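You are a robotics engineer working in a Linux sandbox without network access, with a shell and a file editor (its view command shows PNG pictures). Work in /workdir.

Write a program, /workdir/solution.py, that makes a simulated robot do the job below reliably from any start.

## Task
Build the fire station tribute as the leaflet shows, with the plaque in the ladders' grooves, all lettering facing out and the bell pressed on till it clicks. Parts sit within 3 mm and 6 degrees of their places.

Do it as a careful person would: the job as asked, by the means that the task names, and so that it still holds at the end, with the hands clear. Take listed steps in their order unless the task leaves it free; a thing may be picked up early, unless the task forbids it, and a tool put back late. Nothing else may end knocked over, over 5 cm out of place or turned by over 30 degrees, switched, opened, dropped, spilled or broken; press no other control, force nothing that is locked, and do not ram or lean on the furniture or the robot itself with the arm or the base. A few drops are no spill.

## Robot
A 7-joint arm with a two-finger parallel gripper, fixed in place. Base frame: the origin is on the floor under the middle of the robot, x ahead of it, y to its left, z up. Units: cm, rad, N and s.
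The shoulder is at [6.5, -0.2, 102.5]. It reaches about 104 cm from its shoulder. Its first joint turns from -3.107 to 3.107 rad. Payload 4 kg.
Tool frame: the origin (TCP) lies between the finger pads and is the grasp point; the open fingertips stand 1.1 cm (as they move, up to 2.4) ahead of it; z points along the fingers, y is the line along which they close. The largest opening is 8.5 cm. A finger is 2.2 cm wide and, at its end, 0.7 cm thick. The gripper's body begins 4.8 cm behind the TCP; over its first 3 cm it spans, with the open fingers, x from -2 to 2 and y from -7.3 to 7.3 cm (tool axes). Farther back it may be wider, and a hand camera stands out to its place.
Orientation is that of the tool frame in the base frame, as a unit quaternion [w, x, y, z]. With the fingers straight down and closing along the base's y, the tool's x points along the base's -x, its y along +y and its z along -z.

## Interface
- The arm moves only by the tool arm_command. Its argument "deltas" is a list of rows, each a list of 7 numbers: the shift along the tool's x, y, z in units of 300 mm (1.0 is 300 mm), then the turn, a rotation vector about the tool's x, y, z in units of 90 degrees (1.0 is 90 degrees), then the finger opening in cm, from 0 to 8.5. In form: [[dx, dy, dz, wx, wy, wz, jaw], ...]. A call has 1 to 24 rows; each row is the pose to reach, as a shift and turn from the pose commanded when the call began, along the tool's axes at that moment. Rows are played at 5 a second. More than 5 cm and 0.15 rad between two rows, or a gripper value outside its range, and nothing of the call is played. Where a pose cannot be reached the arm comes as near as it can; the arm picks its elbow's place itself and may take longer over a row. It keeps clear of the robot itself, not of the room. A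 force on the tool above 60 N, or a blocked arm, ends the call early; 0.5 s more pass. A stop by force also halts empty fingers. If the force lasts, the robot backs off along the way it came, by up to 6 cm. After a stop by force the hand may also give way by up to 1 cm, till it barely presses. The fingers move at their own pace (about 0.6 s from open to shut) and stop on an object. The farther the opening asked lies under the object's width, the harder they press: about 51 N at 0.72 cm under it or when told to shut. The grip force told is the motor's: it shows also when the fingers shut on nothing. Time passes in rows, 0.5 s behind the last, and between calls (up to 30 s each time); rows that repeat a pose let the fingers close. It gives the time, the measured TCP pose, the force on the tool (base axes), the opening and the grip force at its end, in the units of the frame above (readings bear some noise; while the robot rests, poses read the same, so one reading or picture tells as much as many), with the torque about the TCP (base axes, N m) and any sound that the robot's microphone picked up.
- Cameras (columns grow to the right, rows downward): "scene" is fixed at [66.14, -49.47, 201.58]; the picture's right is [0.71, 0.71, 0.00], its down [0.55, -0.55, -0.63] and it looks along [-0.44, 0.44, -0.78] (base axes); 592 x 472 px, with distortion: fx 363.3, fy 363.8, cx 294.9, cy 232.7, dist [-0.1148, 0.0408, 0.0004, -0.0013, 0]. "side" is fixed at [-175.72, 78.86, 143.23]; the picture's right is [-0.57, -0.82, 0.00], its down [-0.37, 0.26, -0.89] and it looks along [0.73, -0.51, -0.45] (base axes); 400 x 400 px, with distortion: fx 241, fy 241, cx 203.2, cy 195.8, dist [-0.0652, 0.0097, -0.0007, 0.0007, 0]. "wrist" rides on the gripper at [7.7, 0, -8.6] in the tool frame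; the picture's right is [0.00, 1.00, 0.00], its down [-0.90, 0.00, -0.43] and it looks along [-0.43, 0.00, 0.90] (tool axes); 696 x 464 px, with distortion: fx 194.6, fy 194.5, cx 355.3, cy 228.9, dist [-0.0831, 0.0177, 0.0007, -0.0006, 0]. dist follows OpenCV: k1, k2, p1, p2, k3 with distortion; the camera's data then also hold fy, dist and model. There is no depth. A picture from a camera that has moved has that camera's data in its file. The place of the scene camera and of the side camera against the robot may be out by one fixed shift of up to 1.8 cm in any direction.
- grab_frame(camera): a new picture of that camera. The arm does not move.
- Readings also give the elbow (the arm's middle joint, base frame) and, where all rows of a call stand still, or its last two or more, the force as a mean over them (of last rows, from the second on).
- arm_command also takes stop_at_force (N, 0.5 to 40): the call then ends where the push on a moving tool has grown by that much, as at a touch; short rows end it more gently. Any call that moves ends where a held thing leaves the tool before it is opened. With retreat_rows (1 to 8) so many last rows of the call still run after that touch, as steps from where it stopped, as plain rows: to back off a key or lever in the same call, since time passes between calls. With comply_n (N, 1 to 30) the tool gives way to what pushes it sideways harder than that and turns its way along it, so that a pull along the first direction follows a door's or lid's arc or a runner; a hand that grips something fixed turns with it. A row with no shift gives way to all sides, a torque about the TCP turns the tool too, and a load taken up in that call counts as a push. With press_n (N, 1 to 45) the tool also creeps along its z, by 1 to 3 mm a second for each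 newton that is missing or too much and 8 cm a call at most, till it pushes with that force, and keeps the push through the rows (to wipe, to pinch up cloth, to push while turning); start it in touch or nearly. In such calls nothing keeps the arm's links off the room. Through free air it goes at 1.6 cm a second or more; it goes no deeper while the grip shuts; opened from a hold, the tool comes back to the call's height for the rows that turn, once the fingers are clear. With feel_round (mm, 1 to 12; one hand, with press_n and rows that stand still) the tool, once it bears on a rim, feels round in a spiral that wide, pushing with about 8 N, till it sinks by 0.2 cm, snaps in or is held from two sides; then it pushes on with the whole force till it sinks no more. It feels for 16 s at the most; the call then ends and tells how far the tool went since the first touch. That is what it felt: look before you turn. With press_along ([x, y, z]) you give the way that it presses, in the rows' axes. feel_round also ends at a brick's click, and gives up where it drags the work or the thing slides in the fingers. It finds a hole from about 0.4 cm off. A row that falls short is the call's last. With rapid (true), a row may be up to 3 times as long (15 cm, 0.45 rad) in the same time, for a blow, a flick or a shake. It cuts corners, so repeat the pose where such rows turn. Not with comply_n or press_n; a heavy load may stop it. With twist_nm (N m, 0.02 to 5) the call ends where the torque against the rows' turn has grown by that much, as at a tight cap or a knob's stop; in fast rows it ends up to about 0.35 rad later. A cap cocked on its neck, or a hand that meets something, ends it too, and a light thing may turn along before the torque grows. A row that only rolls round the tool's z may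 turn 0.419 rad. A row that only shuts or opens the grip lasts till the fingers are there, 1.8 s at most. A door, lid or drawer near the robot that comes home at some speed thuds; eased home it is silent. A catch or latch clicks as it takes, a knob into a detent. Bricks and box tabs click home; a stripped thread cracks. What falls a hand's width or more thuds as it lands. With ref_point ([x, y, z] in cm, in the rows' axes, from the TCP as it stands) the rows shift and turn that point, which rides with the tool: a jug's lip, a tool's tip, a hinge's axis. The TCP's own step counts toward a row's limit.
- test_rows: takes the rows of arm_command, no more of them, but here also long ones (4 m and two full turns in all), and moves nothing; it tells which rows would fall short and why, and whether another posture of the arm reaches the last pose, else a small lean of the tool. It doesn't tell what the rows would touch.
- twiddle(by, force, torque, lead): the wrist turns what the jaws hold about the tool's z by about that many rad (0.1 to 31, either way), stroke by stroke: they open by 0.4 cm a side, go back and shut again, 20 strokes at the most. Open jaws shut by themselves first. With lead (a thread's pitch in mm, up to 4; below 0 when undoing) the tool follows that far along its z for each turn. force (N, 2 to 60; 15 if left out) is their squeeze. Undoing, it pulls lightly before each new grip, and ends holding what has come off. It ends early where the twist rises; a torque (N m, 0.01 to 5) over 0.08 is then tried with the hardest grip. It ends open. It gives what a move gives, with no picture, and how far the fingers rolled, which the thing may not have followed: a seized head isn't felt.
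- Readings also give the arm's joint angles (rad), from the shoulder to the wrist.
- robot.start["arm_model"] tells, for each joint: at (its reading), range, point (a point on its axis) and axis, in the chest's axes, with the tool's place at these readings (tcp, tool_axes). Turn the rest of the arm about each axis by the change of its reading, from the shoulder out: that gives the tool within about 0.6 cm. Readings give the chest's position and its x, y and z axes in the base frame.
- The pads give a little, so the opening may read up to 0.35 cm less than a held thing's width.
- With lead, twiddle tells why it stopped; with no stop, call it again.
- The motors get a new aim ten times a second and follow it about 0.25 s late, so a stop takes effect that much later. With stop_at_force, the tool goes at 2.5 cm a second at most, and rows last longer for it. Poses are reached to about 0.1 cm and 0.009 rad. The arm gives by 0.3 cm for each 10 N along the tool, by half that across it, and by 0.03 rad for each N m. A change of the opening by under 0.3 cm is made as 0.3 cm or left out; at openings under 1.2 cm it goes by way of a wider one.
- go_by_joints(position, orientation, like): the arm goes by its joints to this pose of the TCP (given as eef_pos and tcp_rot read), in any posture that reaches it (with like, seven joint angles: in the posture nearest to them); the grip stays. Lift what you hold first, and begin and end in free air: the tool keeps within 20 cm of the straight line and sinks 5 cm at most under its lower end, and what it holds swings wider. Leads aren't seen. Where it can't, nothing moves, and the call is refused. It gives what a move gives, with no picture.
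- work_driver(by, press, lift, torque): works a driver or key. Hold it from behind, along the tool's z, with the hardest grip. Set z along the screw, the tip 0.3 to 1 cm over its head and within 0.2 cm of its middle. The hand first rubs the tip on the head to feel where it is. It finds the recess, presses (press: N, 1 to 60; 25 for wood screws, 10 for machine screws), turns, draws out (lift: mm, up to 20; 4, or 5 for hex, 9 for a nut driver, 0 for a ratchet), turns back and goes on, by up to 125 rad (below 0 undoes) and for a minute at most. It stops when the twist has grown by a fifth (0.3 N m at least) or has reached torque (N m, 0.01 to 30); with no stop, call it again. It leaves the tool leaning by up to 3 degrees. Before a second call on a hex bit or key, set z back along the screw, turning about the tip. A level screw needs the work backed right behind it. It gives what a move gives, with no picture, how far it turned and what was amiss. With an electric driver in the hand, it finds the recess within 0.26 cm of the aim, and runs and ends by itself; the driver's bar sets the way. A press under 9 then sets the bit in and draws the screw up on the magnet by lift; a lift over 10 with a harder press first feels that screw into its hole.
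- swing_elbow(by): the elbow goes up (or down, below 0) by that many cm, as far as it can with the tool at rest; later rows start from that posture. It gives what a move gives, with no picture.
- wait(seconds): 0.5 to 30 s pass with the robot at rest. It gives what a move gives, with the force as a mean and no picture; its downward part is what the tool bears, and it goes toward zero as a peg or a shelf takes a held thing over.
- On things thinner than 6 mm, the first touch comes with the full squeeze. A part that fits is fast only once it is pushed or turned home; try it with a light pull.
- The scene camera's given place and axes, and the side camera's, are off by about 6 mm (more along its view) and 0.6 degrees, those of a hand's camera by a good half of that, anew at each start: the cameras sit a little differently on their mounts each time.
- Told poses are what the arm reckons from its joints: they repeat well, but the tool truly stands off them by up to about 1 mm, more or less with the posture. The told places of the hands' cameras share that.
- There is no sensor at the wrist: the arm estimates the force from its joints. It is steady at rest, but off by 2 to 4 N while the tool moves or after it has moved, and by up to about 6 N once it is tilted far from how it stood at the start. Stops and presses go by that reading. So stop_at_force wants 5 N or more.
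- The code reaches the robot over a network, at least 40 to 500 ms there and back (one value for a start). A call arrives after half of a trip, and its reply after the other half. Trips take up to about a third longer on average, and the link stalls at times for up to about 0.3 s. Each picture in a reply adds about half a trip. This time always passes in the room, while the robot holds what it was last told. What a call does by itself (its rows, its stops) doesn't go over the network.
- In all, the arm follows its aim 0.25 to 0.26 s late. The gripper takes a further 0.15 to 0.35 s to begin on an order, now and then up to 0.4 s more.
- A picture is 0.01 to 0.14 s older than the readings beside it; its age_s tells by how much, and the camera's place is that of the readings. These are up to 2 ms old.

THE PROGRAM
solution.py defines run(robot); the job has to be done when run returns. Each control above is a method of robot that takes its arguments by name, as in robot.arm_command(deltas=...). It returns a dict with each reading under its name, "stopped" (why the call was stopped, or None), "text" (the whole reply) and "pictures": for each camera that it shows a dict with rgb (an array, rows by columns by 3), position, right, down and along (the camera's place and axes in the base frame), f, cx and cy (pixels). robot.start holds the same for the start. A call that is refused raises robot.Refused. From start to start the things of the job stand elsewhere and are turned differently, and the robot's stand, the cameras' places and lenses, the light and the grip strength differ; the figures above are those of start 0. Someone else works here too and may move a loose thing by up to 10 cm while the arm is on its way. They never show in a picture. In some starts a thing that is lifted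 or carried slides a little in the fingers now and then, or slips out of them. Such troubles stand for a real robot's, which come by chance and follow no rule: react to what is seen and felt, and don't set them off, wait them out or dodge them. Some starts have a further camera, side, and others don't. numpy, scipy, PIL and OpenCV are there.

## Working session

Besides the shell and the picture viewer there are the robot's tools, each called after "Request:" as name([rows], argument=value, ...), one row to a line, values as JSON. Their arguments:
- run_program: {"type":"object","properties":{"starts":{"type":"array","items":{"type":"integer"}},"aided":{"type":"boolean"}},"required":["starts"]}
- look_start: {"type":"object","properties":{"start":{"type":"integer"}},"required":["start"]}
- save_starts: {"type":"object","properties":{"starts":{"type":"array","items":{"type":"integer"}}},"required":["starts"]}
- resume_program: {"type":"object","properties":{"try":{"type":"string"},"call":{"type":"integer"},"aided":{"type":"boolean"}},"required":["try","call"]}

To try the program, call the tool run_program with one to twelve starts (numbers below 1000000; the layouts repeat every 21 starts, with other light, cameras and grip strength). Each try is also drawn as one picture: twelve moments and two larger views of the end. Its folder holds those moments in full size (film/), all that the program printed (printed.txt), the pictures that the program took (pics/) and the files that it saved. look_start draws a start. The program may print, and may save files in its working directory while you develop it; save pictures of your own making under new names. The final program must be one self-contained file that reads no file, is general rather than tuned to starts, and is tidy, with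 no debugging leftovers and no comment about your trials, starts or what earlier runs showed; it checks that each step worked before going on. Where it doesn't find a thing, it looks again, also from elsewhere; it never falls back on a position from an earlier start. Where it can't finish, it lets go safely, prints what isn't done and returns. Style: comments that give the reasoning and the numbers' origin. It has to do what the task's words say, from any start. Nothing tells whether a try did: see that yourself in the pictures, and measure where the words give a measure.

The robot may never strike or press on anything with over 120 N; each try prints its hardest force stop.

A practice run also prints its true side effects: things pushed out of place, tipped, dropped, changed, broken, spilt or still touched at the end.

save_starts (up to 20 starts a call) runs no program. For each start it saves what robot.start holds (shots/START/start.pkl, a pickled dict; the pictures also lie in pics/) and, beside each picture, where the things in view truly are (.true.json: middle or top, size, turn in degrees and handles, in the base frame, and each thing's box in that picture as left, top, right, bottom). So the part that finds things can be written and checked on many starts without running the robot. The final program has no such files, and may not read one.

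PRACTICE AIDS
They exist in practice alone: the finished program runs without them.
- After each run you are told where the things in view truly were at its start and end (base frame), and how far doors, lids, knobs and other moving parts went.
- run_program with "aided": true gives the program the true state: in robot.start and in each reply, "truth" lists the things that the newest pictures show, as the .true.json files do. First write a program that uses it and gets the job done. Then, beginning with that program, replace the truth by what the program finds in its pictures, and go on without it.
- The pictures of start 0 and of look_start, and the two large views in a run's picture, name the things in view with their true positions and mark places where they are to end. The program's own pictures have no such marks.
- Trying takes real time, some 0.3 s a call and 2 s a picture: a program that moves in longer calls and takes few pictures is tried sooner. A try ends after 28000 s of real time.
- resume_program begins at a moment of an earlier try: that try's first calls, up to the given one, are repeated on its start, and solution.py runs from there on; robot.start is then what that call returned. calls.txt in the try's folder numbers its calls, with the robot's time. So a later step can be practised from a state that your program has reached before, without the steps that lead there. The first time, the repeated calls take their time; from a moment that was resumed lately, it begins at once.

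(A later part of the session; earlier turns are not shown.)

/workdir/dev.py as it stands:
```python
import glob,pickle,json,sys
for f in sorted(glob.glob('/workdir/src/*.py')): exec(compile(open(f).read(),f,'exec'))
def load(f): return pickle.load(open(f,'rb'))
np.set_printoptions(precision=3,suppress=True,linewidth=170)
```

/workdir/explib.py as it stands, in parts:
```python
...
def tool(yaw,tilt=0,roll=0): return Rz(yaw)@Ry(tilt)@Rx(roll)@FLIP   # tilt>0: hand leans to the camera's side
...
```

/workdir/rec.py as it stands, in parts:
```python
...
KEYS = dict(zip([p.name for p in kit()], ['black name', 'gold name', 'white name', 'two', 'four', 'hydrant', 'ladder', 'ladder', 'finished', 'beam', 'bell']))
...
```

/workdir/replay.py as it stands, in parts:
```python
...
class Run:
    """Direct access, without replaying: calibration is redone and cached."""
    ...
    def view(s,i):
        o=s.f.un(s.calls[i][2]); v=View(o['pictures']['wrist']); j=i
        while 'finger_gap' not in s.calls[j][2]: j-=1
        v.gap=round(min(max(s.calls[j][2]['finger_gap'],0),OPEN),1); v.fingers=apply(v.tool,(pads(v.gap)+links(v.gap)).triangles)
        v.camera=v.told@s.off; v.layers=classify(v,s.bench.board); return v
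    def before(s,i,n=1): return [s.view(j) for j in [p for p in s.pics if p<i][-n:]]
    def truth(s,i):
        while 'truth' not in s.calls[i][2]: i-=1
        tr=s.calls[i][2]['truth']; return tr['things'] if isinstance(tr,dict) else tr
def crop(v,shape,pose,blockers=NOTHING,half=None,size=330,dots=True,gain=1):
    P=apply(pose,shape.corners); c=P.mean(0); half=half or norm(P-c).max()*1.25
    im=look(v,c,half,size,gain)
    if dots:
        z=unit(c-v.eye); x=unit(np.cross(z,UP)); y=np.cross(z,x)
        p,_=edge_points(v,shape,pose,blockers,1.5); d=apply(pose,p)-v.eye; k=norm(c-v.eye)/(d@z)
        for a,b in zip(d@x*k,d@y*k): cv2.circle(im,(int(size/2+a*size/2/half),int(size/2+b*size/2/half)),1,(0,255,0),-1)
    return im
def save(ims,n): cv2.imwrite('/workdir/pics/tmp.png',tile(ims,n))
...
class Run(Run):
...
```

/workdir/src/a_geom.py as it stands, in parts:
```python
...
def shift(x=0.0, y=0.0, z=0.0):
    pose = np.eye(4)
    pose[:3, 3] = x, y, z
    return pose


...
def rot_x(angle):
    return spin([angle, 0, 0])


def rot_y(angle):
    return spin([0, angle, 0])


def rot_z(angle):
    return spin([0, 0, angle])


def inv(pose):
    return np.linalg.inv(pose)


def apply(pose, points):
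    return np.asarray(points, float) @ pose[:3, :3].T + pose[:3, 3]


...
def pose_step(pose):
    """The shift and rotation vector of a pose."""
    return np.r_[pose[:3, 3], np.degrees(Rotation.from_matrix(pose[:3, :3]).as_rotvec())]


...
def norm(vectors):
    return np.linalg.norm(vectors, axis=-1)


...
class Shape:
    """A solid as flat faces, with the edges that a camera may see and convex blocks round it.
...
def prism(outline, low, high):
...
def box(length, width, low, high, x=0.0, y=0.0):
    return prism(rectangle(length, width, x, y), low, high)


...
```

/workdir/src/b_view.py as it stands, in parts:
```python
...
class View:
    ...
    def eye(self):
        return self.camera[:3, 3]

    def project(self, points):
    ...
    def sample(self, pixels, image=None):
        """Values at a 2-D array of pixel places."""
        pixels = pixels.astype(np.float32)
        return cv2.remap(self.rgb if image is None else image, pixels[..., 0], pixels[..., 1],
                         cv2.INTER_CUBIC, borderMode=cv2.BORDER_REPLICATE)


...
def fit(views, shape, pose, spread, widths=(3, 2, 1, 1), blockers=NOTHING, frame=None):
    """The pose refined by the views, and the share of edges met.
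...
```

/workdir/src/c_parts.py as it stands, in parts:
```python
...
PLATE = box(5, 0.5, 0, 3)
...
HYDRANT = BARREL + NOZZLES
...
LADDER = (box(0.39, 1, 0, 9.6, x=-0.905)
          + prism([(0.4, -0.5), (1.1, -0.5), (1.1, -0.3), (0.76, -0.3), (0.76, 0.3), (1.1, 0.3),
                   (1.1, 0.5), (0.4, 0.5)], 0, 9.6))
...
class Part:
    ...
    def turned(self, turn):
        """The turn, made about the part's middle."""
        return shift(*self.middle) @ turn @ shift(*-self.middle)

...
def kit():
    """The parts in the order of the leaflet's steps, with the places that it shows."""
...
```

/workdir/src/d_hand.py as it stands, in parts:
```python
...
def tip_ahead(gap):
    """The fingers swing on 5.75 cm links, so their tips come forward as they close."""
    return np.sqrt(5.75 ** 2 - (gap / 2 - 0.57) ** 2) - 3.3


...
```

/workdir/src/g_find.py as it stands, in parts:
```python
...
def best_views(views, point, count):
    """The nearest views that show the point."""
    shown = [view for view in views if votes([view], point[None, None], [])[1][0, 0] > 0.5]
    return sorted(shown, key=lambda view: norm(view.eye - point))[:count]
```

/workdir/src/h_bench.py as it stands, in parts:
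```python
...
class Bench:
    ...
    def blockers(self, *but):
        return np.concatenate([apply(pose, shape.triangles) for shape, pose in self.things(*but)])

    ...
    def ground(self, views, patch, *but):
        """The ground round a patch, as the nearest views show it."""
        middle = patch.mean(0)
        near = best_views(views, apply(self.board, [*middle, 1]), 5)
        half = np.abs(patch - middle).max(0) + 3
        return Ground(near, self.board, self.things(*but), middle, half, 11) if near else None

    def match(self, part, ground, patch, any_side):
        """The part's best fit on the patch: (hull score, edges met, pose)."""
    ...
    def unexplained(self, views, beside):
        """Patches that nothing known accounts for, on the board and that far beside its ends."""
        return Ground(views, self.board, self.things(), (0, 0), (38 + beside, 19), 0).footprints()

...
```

View /workdir/pics/tmp.png

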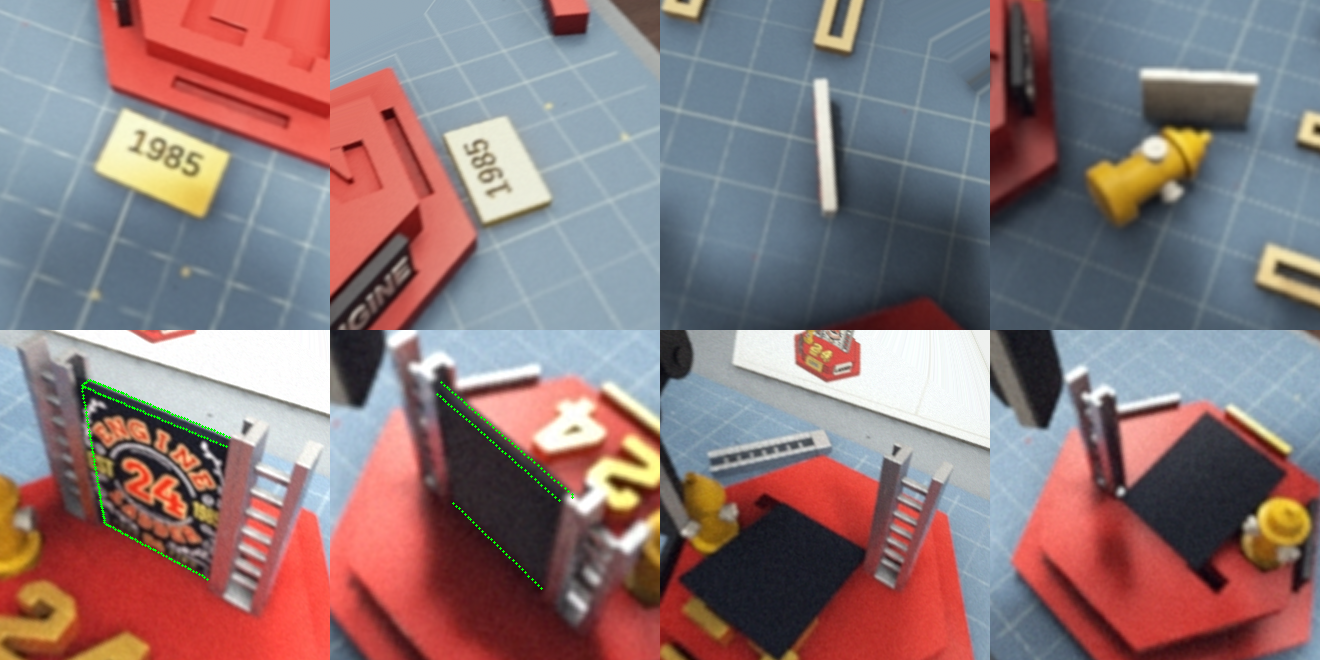

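```bash
cd /workdir; cat > t14.py <<'E'
# true slide of held parts at hover, in the tool frame
from replay import *
def true_near(r,n,part,c):
    cs=[t for t in r.truth(n) if KEYS[part.name] in t['name']]
    return min(cs,key=lambda t:norm(np.array(t['centre'])-c)) if cs else None
def hovers(runs):
  for d in sorted(glob.glob(f'runs/{runs}')):
    name=d.split('/')[1]; M=load(d+'/marks.pkl'); r=None; prev=None
    for m in M:
        if m['tag'] in('before','gauge'): prev=m
        if m['tag']!='hover': continue
        r=r or Run(name); part=next(p for p in r.bench.parts if p.name==m['part'])
        e=[]
        for k in (prev,m):
            c=apply(k['pose'],part.middle); t=true_near(r,k['n']-1,part,c); e.append(np.array(t['centre'])-c if t else np.full(3,np.nan))
        yield name,r,m,part,e[1]-e[0],t
if __name__=='__main__':
    small=[]
    for name,r,m,part,e,t in hovers(sys.argv[1]):
        loc=e@m['aim'][:3,:3]
        if norm(e)>.17 or (t and t['tilt']>1): print(name[-7:],m['n'],part.name[:12],loc.round(2),t['tilt'])
        else: small.append(loc)
    print(len(small),np.nanstd(small,0),np.nanmean(small,0))
E
python t14.py '021*'; for s in 21 22 23 25 26 27 28 29 30 31; do echo -n "$s: "; grep -c dropped runs/021_start$s/log.txt | tr '\n' ' '; grep 'lower' runs/021_start$s/log.txt | awk '{for(i=1;i<=NF;i++) if($i ~ /^height/){split($i,a,"="); if(a[2]>0.15) printf "%s%s:%s ",$2,substr($3,1,1),a[2]}}'; echo; done
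```

```text
start22 110 black name p [ 0.72 -0.26  0.05] 8
start22 117 black name p [ 0.72 -0.23  0.35] 8
start22 742 hydrant [-0.18  0.08 -0.11] 2
start22 763 hydrant [ 0.45  0.13 -0.07] 0
start22 841 right ladder [ 0.03 -0.07  0.19] 0
start22 897 plaque [-0.02 -0.02  0.39] 1
start22 967 plaque [-0.06  0.    0.03] 180
start23 248 hydrant [ 0.46  0.04 -0.06] 0
start26 195 hydrant [ 0.21  0.38 -0.05] 1
start27 78 gold name pl [ 0.07 -0.01  0.21] 0
start28 202 hydrant [0.41 0.09 0.  ] 1
start29 207 hydrant [ 0.51 -0.25 -0.02] 0
start30 180 hydrant [ 0.24 -0.48 -0.04] 0
start30 312 beam [ 0.16  0.08 -0.05] 0
start31 77 black name p [-0.02 -0.02  0.27] 0
start31 188 digit 2 [ 0.   -0.11  0.16] 0
start31 337 hydrant [ 0.33 -0.29 -0.03] 0
110 [0.05 0.05 0.04] [ 0.    0.   -0.01]
21: 0 whiten:0.65 whiten:0.67 
22: 7 leftl:1.3 leftl:1.38 rightl:0.21 rightl:0.16 plaquel:0.5 plaquel:0.38 
23: 0 goldn:0.54 goldn:0.87 rightl:1.19 
25: 0 whiten:0.54 whiten:0.71 
26: 0 whiten:0.54 whiten:0.85 
27: 2 goldn:0.21 goldn:0.23 goldn:0.39 goldn:0.38 rightl:1.04 rightl:1.11 rightl:1.06 rightl:1.25 
28: 0 goldn:0.55 goldn:0.69 goldn:0.6 whiten:0.54 digit4:0.19 
29: 0 whiten:0.49 whiten:0.93 rightl:1.28 rightl:1.39 rightl:1.62 rightl:1.66 rightl:1.36 rightl:1.46 
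30: 0 
31: 0 blackn:0.57 blackn:0.92 blackn:0.26 blackn:0.27 whiten:0.58 whiten:0.81 digit2:0.26 digit2:0.59 digit2:0.23 hydrantl:0.51 
```

```bash
cd /workdir; cat > q.py <<'E'
from replay import *
for s in (21,23,25,26,28,29,30,31):
    name=f'021_start{s}'; M=load(glob.glob(f'runs/{name}/marks.pkl')[0]); L=[l for l in open(f'runs/{name}/log.txt') if ' lower ' in l]
    out=f'{s} '
    for i,m in enumerate(M):
        if m['tag']=='hover' and 'plate' in m['part']:
            p=next(p for p in kit() if p.name==m['part']); T=inv(m['grasp'])
            l=next(l for l in L if int(l.split()[0])>m['n']); h=float(l.split('height=')[1].split()[0]); off=l.split('off=')[1].strip('[]\n ').split()
            tip=apply(T,[0,0,tip_ahead(5)]); lean=np.degrees(np.arctan2(T[1,2],-T[2,2]))
            out+=f"| {m['part'][0]} y{tip[1]:.2f} z{tip[2]:.1f} l{lean:.0f} cam{T[1,0]:+.0f} dy{float(off[1]):+.2f} h={h:.2f} "
    print(out)
E
python q.py
```

```text
21 | b y-0.56 z2.2 l15 cam+1 dy-0.00 h=-0.02 | g y-0.67 z1.6 l-0 cam+1 dy-0.01 h=0.07 | w y-0.61 z1.6 l-0 cam+1 dy+0.02 h=0.65 
23 | b y-0.66 z1.6 l-0 cam+1 dy+0.02 h=0.02 | g y-0.60 z1.6 l-0 cam+1 dy-0.02 h=0.54 | g y-0.67 z1.6 l0 cam+1 dy+0.03 h=0.08 | w y-0.63 z1.6 l-0 cam+1 dy-0.03 h=-0.01 
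25 | b y-0.70 z1.6 l0 cam+1 dy+0.04 h=0.03 | g y-0.64 z1.6 l-0 cam+1 dy+0.05 h=0.01 | w y-0.64 z1.6 l-0 cam+1 dy-0.06 h=0.54 
26 | b y-0.62 z1.6 l-0 cam+1 dy+0.02 h=-0.04 | g y-0.61 z1.6 l0 cam+1 dy+0.04 h=0.02 | w y-0.60 z1.6 l0 cam+1 dy-0.01 h=0.54 
28 | b y-0.72 z1.7 l-0 cam+1 dy-0.00 h=-0.05 | g y-0.62 z1.7 l-0 cam+1 dy-0.06 h=0.55 | w y-0.63 z1.6 l0 cam+1 dy-0.01 h=0.54 
29 | b y-0.67 z1.6 l-0 cam+1 dy+0.02 h=-0.02 | g y-0.63 z1.6 l-0 cam+1 dy+0.03 h=0.01 | w y-0.60 z1.6 l-0 cam+1 dy-0.08 h=0.49 | w y-0.57 z1.6 l0 cam+1 dy+0.01 h=-0.00 
30 | b y-0.71 z1.6 l-0 cam+1 dy+0.02 h=-0.05 | g y-0.68 z1.5 l-0 cam+1 dy+0.01 h=0.04 | w y-0.66 z1.6 l-0 cam+1 dy-0.02 h=-0.07 
31 | b y-0.57 z1.6 l0 cam+1 dy-0.01 h=0.57 | b y-0.69 z1.6 l-0 cam+1 dy-0.01 h=0.26 | b y-0.60 z1.6 l0 cam+1 dy+0.03 h=-0.03 | g y-0.70 z1.6 l-0 cam+1 dy+0.05 h=0.13 | w y-0.63 z1.7 l0 cam+1 dy-0.06 h=0.58 
```

```bash
cd /workdir; cat > q.py <<'E'
from t14 import *
ims=[]
for name,r,m,part,e,t in hovers('021*'):
    if part.shape is HYDRANT and abs(e[2])<.15 and len(ims)%3: continue
    v=r.before(m['n'])[0]; pose=v.tool@m['grasp']; out=[]
    for s in (0,.15,.3,.45):
        p,met=fit([v],part.shape,shift(z=-s)@pose,[.03,.04,.04,1.5,.7,.7],(1.5,1,1),frame=v.tool@shift(z=1.5))
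        out.append((met,pose_step(inv(v.tool)@p@inv(m['grasp']))))
    mets=np.array([o[0] for o in out]); k=mets.argmax()
    if k or -e[2]>.13 or mets[0]<.4: print(name[-2:],m['n'],part.name[:7],'true',(e@m['aim'][:3,:3]).round(2),mets.round(2),out[k][1][[0,2,4]].round(2))
E
python q.py
```

```text
21 52 black n true [0.03 0.01 0.01] [0.32 0.35 0.33 0.31] [-0.07  0.14  1.33]
21 77 gold na true [-0.02  0.03  0.05] [0.56 0.58 0.5  0.3 ] [-0.07  0.09  0.2 ]
21 104 white n true [ 0.04  0.12 -0.02] [0.69 0.7  0.69 0.15] [-0.05  0.1  -0.48]
21 149 digit 2 true [-0.02  0.   -0.04] [0.67 0.68 0.62 0.22] [-0.06  0.08 -0.25]
21 177 digit 4 true [-0.05  0.01  0.04] [0.82 0.83 0.78 0.26] [-0.02  0.1  -0.65]
21 337 beam true [ 0.04  0.06 -0.02] [0.62 0.65 0.59 0.46] [-0.03  0.12 -0.4 ]
21 368 bell true [ 0.01 -0.05 -0.01] [0.51 0.55 0.52 0.33] [-0.01  0.14  0.12]
22 110 black n true [ 0.72 -0.26  0.05] [0.38 0.37 0.14 0.32] [-0.01 -0.01 -0.07]
22 117 black n true [ 0.72 -0.23  0.35] [0.06 0.3  0.3  0.25] [ 0.03  0.19 -0.05]
22 522 digit 2 true [ 0.06 -0.07  0.  ] [0.59 0.61 0.6  0.25] [-0.05  0.11 -0.22]
22 763 hydrant true [ 0.45  0.13 -0.07] [0.4  0.37 0.3  0.27] [-0.   -0.   -0.01]
22 788 left la true [-0.02  0.03  0.04] [0.36 0.34 0.26 0.28] [ 0.    0.   -0.25]
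22 841 right l true [ 0.03 -0.07  0.19] [0.4  0.46 0.45 0.39] [ 0.01  0.17 -0.26]
22 897 plaque true [-0.02 -0.02  0.39] [0.52 0.53 0.51 0.53] [-0.    0.45 -0.16]
22 967 plaque true [-0.06  0.    0.03] [0.63 0.7  0.66 0.66] [-0.14  0.11  0.52]
22 994 beam true [ 0.01 -0.05 -0.01] [0.46 0.46 0.39 0.35] [ 0.01  0.12 -0.77]
23 52 black n true [-0.04  0.    0.04] [0.48 0.48 0.46 0.15] [-0.05  0.09 -0.18]
23 78 gold na true [ 0.01  0.02 -0.06] [0.56 0.57 0.52 0.27] [-0.04  0.1   0.05]
23 99 gold na true [-0.02 -0.01  0.04] [0.6  0.61 0.59 0.32] [-0.05  0.1   0.04]
23 124 white n true [ 0.03  0.06 -0.04] [0.82 0.82 0.79 0.22] [-0.04  0.09 -0.66]
23 152 digit 2 true [-0.06  0.01 -0.  ] [0.59 0.62 0.59 0.24] [-0.06  0.08 -0.27]
23 361 beam true [-0.09 -0.03 -0.  ] [0.63 0.65 0.59 0.5 ] [-0.03  0.13 -0.14]
25 52 black n true [ 0.02 -0.    0.04] [0.68 0.69 0.2  0.12] [-0.07  0.07 -0.5 ]
25 82 gold na true [ 0.01  0.05 -0.02] [0.56 0.56 0.5  0.32] [-0.09  0.07  0.51]
25 146 digit 2 true [-0.08  0.06 -0.02] [0.56 0.57 0.56 0.24] [-0.05  0.1  -0.13]
25 171 digit 4 true [0.06 0.02 0.08] [0.75 0.78 0.79 0.28] [-0.08  0.18 -0.82]
26 82 gold na true [-0.05  0.01 -0.  ] [0.55 0.56 0.17 0.33] [-0.05  0.1   0.16]
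26 108 white n true [-0.   -0.04 -0.  ] [0.64 0.67 0.2  0.38] [-0.08  0.08  0.5 ]
26 141 digit 2 true [-0.07 -0.03 -0.02] [0.5  0.53 0.48 0.24] [-0.04  0.09 -0.49]
27 53 black n true [-0.02 -0.06  0.04] [0.66 0.68 0.15 0.22] [-0.07  0.06 -0.77]
27 78 gold na true [ 0.07 -0.01  0.21] [0.33 0.41 0.53 0.54] [-0.05  0.39  0.13]
27 92 gold na true [ 0.04 -0.1  -0.02] [0.46 0.48 0.47 0.28] [-0.05  0.11  0.3 ]
27 162 digit 2 true [0.02 0.03 0.02] [0.68 0.69 0.62 0.23] [-0.07  0.06 -0.22]
27 426 beam true [ 0.06 -0.07 -0.  ] [0.63 0.65 0.61 0.57] [ 0.02  0.14 -0.7 ]
28 53 black n true [-0.1   0.05 -0.1 ] [0.73 0.74 0.23 0.28] [-0.09  0.04  0.17]
28 79 gold na true [-0.01  0.01  0.  ] [0.52 0.56 0.55 0.25] [-0.05  0.11  0.22]
28 116 white n true [ 0.04  0.09 -0.05] [0.62 0.66 0.19 0.41] [-0.08  0.09  0.78]
28 147 digit 2 true [-0.11  0.1  -0.01] [0.53 0.54 0.49 0.23] [-0.06  0.08 -0.23]
28 176 digit 4 true [ 0.01 -0.06  0.06] [0.74 0.76 0.76 0.7 ] [-0.02  0.14 -0.11]
28 229 left la true [-0.02 -0.05  0.03] [0.68 0.71 0.59 0.61] [-0.05  0.07 -0.07]
28 289 plaque true [ 0.07  0.04 -0.09] [0.59 0.59 0.57 0.6 ] [0.   0.45 0.07]
28 318 beam true [-0.02  0.01 -0.02] [0.66 0.66 0.62 0.46] [-0.03  0.11 -0.62]
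29 53 black n true [-0.05  0.03 -0.05] [0.32 0.3  0.18 0.15] [-0.02 -0.02 -0.15]
29 78 gold na true [-0.03  0.06  0.06] [0.52 0.55 0.55 0.21] [-0.06  0.1   0.11]
29 106 white n true [ 0.07 -0.02  0.  ] [0.72 0.73 0.7  0.2 ] [-0.04  0.11  0.  ]
29 155 digit 2 true [ 0.   -0.04  0.03] [0.68 0.69 0.64 0.36] [-0.04  0.1  -0.12]
29 236 left la true [ 0.06 -0.02 -0.08] [0.4  0.39 0.36 0.36] [-0.01 -0.01  0.07]
29 262 right l true [ 0.04  0.02 -0.03] [0.46 0.47 0.42 0.38] [-0.05  0.12 -0.13]
29 382 plaque true [-0.   -0.09  0.04] [0.43 0.45 0.46 0.47] [-0.    0.45  0.01]
29 528 beam true [0.04 0.11 0.04] [0.56 0.59 0.53 0.48] [-0.    0.13 -0.47]
29 656 bell true [ 0.01 -0.02 -0.  ] [0.43 0.44 0.36 0.15] [-0.02  0.12 -0.05]
30 76 gold na true [-0.05 -0.   -0.  ] [0.56 0.61 0.55 0.31] [-0.04  0.1  -0.03]
30 100 white n true [0.09 0.02 0.02] [0.84 0.86 0.83 0.36] [-0.06  0.08 -0.59]
30 126 digit 2 true [ 0.06 -0.   -0.06] [0.56 0.59 0.59 0.19] [-0.08  0.19 -0.62]
30 153 digit 4 true [ 0.03 -0.05 -0.03] [0.78 0.8  0.76 0.28] [-0.04  0.08 -0.65]
30 280 plaque true [ 0.06  0.04 -0.03] [0.59 0.62 0.6  0.59] [-0.    0.15 -0.11]
30 312 beam true [ 0.16  0.08 -0.05] [0.55 0.6  0.51 0.45] [ 0.03  0.14 -0.9 ]
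31 77 black n true [-0.02 -0.02  0.27] [0.32 0.47 0.51 0.51] [-0.04  0.39 -0.01]
31 97 black n true [-0.01 -0.03  0.04] [0.43 0.46 0.24 0.14] [-0.05  0.1   0.51]
31 121 gold na true [-0.05  0.    0.03] [0.46 0.49 0.2  0.3 ] [-0.07  0.07  0.19]
31 147 white n true [ 0.03 -0.   -0.01] [0.67 0.68 0.65 0.18] [-0.04  0.1   0.15]
31 188 digit 2 true [ 0.   -0.11  0.16] [0.53 0.62 0.64 0.61] [-0.04  0.25 -0.28]
31 211 digit 2 true [0.01 0.01 0.01] [0.62 0.65 0.62 0.25] [-0.04  0.1  -0.36]
31 450 beam true [ 0.03 -0.02 -0.02] [0.64 0.66 0.56 0.48] [-0.04  0.13  0.31]
```

```bash
cd /workdir; cat > q.py <<'E'
from t14 import *
rows=[]
for name,r,m,part,e,t in hovers('021*'):
    if 'plate' not in part.name or norm(e)>.2: continue
    L=[l for l in open(f'runs/{name}/log.txt') if ' lower ' in l]
    l=next(l for l in L if int(l.split()[0])>m['n']); h=float(l.split('height=')[1].split()[0]); off=list(map(float,l.split('off=')[1].strip('[]\n ').split()))
    v=r.before(m['n'])[0]; pose=v.tool@m['grasp']
    p,met=fit([v],part.shape,pose,[.05,.04,0,1.5,.5,.7],(1.5,1,1),frame=v.tool@shift(z=1.5))
    d=pose_step(inv(pose)@p)
    rows.append((h,off[1],d[1],off[1]+d[1],off[0]+d[0],d[3],met,name[-2:],part.name[0]))
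for r in sorted(rows,key=lambda r:r[3]): print(np.array(r[:7]).round(2),*r[7:])
E
python q.py
```

```text
[-0.    0.01 -0.08 -0.07  0.01 -0.54  0.75] 29 w
[ 0.49 -0.08  0.01 -0.07  0.03 -0.4   0.69] 29 w
[-0.05  0.02 -0.09 -0.07 -0.1  -0.46  0.57] 30 b
[-0.05 -0.   -0.06 -0.06  0.   -0.02  0.74] 28 b
[-0.07 -0.02 -0.04 -0.06  0.06 -0.7   0.81] 30 w
[-0.01 -0.03 -0.03 -0.06  0.03 -0.73  0.79] 23 w
[ 0.02  0.02 -0.08 -0.06 -0.02 -0.77  0.63] 27 b
[-0.02 -0.05 -0.01 -0.06 -0.07 -0.24  0.69] 27 w
[ 0.54 -0.06  0.01 -0.05  0.02 -0.58  0.66] 25 w
[ 0.55 -0.06  0.01 -0.05  0.03 -0.19  0.5 ] 28 g
[ 0.58 -0.06  0.01 -0.05  0.09 -0.25  0.65] 31 w
[ 0.54 -0.01 -0.04 -0.05 -0.03 -0.14  0.63] 26 w
[ 0.01 -0.01 -0.03 -0.04  0.04 -0.23  0.51] 27 g
[ 0.07 -0.01 -0.03 -0.04 -0.03 -0.2   0.55] 21 g
[ 0.57 -0.01 -0.03 -0.04 -0.06 -0.42  0.41] 31 b
[-0.02  0.02 -0.05 -0.03 -0.03 -0.2   0.32] 29 b
[ 0.03  0.04 -0.06 -0.02 -0.01 -0.56  0.67] 25 b
[-0.02 -0.   -0.02 -0.02  0.01  0.34  0.34] 21 b
[ 0.01  0.01 -0.03 -0.02 -0.05 -0.27  0.48] 22 b
[ 0.54 -0.02  0.   -0.02 -0.03 -0.26  0.54] 23 g
[ 0.54 -0.01 -0.   -0.01  0.02  0.17  0.6 ] 28 w
[ 0.02  0.02 -0.03 -0.01 -0.04 -0.45  0.45] 23 b
[ 0.65  0.02 -0.02  0.   -0.05 -0.51  0.64] 21 w
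[-0.04  0.02 -0.01  0.01 -0.06 -0.57  0.43] 26 b
[ 0.13  0.05 -0.04  0.01 -0.02 -0.18  0.47] 31 g
[ 0.01  0.05 -0.04  0.01  0.04  0.04  0.55] 25 g
[ 0.04  0.01  0.01  0.02 -0.01 -0.29  0.54] 30 g
[ 0.08  0.03 -0.    0.03 -0.02 -0.29  0.59] 23 g
[ 0.01  0.03 -0.    0.03 -0.06 -0.19  0.51] 29 g
[ 0.39  0.02  0.01  0.03  0.01 -0.08  0.45] 27 g
[ 0.02  0.04 -0.    0.04  0.02 -0.22  0.55] 26 g
[-0.03  0.03  0.02  0.05 -0.01 -0.02  0.43] 31 b
```

```bash
cd /workdir; cat > q.py <<'E'
from replay import *
r=Run('021_start22',481,'lost'); b=r.bench; part=r.part
vs=[r.view(i) for i in r.pics if 481<i<502][:9]; print([ (m['n'],m['tag'],np.round(m['pose'][:3,3],1) if m['pose'] is not None else None) for m in load('runs/021_start22/marks.pkl') if 481<=m['n']<=505])
print([t for t in r.truth(504) if 'white' in t['name']])
P=b.unexplained(vs,1)
for p in P:
    print(len(p),apply(b.board,[*p.mean(0),0]))
    g=b.ground(vs,p); s,m,pose=b.match(part,g,p,True); print(s,m,pose is not None and (apply(pose,part.middle),pose[2,:3]))
r2=Run('021_start22',505,'seen'); print(r2.part.centre,r2.part.pose[2,:3])
save([crop(v,PLATE,r2.part.pose,half=5) for v in r2.before(505,2)],2)
E
python q.py
```

```text
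[(481, 'event', None), (481, 'dropped', None), (481, 'lost', None), (500, 'anchor', None), (500, 'examine', None), (500, 'examine', None), (505, 'examine', None), (505, 'letters', None), (505, 'upright', None), (505, 'seen', array([35.4, 35.4, 75.1])), (505, 'STUCK', None)]
[{'name': 'white name plate', 'centre': [31.5, 49.3, 76.4], 'size': [5.0, 0.5, 3.0], 'yaw': -28.0, 'tilt': 0, 'foot_top_z': [74.9, 77.9]}]
96 [25.15 54.7  74.83]
0.4569544517380677 0.391002720547559 (array([25.87, 54.56, 76.13]), array([ 0.01, -0.85, -0.53]))
140 [30.19 59.36 74.83]
0.44477019273628565 0.4670904095273637 (array([30.96, 59.56, 75.39]), array([ 0.  , -0.95,  0.3 ]))
92 [31.59 49.47 74.83]
0.7737967094800401 0.7069941293373516 (array([31.42, 49.44, 76.33]), array([-0., -0.,  1.]))
83 [21.11 38.71 74.83]
0.3409293493766271 0.2797335634482713 (array([21.84, 38.67, 76.64]), array([-0.24, -0.97, -0.01]))
439 [36.47 36.39 74.83]
0.8460225468866626 0.7836974882273282 (array([36.45, 36.37, 75.08]), array([ 0., -1., -0.]))
65 [56.79 16.13 74.82]
0.24485450613429108 0.23345052726721374 (array([57.84, 16.43, 77.33]), array([-0.52,  0.85, -0.05]))
[36.47 36.38 75.08] [-0. -1.  0.]
```

View /workdir/pics/tmp.png

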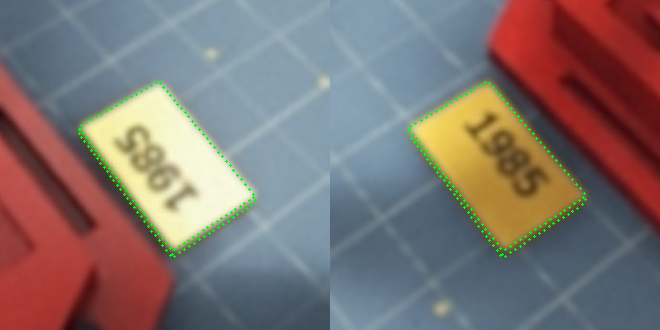

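```bash
cd /workdir; cat > q.py <<'E'
from replay import *
ims=[]
for name in ('021_start21','021_start25','021_start28'):
    M=load(f'runs/{name}/marks.pkl')
    m=next(m for m in M if m['tag']=='seen' and m['part']=='left ladder'); r=Run(name,m['n'],'seen'); p=r.part
    x,z=np.meshgrid(np.arange(-1.6,1.6,.025),np.arange(10.2,-.6,-.025))
    for v in r.before(m['n'],2):
        s=np.sign(apply(inv(p.pose),v.eye)[1])
        im=v.sample(v.project(apply(p.pose,np.stack([x,x*0+s*.3,z],-1))))
        ims.append(np.clip(im[:,:,::-1],0,255).astype(np.uint8))
r=Run('021_start29',392); pt=np.array([58.3,54,75.4]); P=shift(*pt)@rot_z(96)
vs=[r.view(i) for i in r.pics if 386<i<460]
for v in best_views(vs,pt,4):
    for P in [shift(*pt)@rot_z(96)]:
        im=v.sample(v.project(apply(P,np.stack([x,z-4.8,x*0+.3],-1)))); ims.append(np.clip(im[:,:,::-1],0,255).astype(np.uint8))
save(ims,10)
E
python q.py
```

```text
(no output)
```

View /workdir/pics/tmp.png

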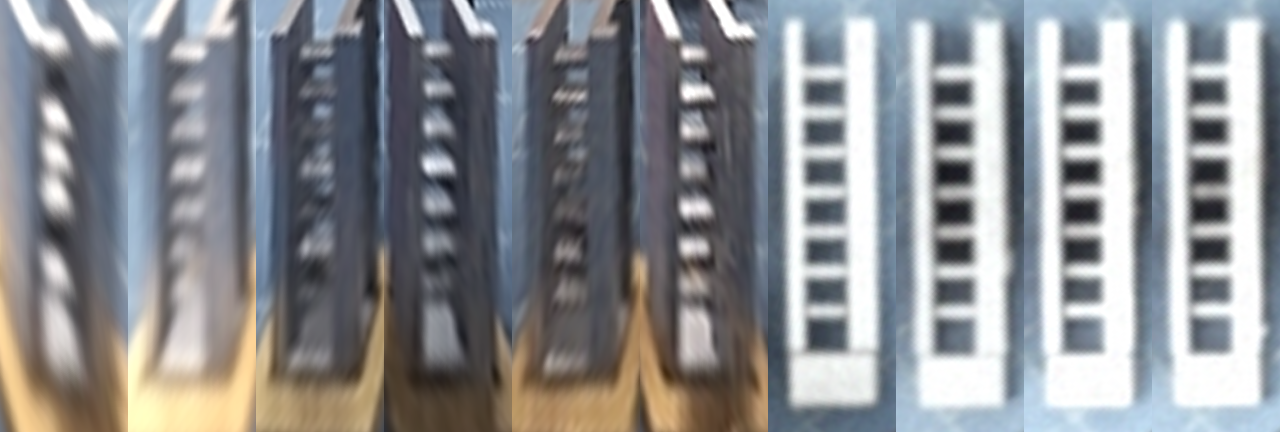

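```bash
cd /workdir; cat > q.py <<'E'
from replay import *
RAILS=(box(0.39, 1, 1.4, 9.6, x=-0.905)+ prism([(0.4, -0.5), (1.1, -0.5), (1.1, -0.3), (0.76, -0.3), (0.76, 0.3), (1.1, 0.3),(1.1, 0.5), (0.4, 0.5)], 1.4, 9.6))
FOOT=box(2.2,1,0,1.4)
MID=box(1.11,1,0,1.4,x=-.155)
rungs=lambda d:sum((box(1.11,d,z-.12,z+.12,x=-.155) for z in np.arange(2.4,8.5)),Shape())
models={'old':LADDER,'foot':RAILS+FOOT,'r.3':RAILS+FOOT+rungs(.3),'r.6':RAILS+FOOT+rungs(.6)}
L=kit()[6]
def test(vs,pose,bl,turns,label):
    o=label
    for k,sh in models.items():
        o+=f' |{k} '+' '.join(f"{fit(vs,sh,pose@L.turned(t),[.1,.1,.03,1,1,3],(3,2,1,1),bl)[1]:.2f}" for t in turns)
    print(o)
for s in (21,22,25,28,29,31):
    name=f'021_start{s}'; M=load(f'runs/{name}/marks.pkl')
    for m in [m for m in M if m['tag']=='seen' and m['part']=='left ladder'][:2]:
        r=Run(name,m['n'],'seen'); p=r.part
        test(r.before(m['n'],2),p.pose,r.bench.blockers(p),[np.eye(4),rot_z(180)],str(s))
r=Run('021_start29',392); pt=np.array([58.3,54,75.4]); P=shift(*pt)@rot_z(96)@rot_x(-90)@shift(z=-4.8)
vs=best_views([r.view(i) for i in r.pics if 386<i<412],pt,4)
for k in (0,2): test(vs[k:k+2],P,r.bench.blockers(),[np.eye(4),rot_z(180),rot_x(180),rot_y(180)],'lying')
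E
python q.py
```

```text
21 |old 0.65 0.38 |foot 0.63 0.38 |r.3 0.62 0.38 |r.6 0.56 0.36
21 |old 0.54 0.33 |foot 0.55 0.34 |r.3 0.57 0.36 |r.6 0.50 0.33
22 |old 0.63 0.43 |foot 0.61 0.44 |r.3 0.62 0.42 |r.6 0.57 0.40
22 |old 0.49 0.27 |foot 0.49 0.28 |r.3 0.51 0.33 |r.6 0.44 0.29
25 |old 0.68 0.44 |foot 0.66 0.45 |r.3 0.63 0.43 |r.6 0.59 0.42
25 |old 0.62 0.40 |foot 0.62 0.41 |r.3 0.62 0.42 |r.6 0.54 0.37
28 |old 0.63 0.44 |foot 0.60 0.44 |r.3 0.60 0.43 |r.6 0.55 0.42
28 |old 0.59 0.40 |foot 0.58 0.40 |r.3 0.59 0.40 |r.6 0.51 0.35
29 |old 0.66 0.32 |foot 0.63 0.42 |r.3 0.60 0.43 |r.6 0.54 0.42
29 |old 0.50 0.30 |foot 0.50 0.30 |r.3 0.52 0.33 |r.6 0.45 0.29
31 |old 0.61 0.39 |foot 0.58 0.37 |r.3 0.58 0.38 |r.6 0.52 0.36
31 |old 0.49 0.39 |foot 0.48 0.35 |r.3 0.50 0.37 |r.6 0.43 0.38
lying |old 0.67 0.50 0.67 0.50 |foot 0.69 0.52 0.64 0.50 |r.3 0.69 0.53 0.55 0.43 |r.6 0.69 0.53 0.62 0.48
lying |old 0.59 0.34 0.60 0.34 |foot 0.60 0.37 0.55 0.35 |r.3 0.61 0.40 0.51 0.34 |r.6 0.57 0.38 0.51 0.34
```

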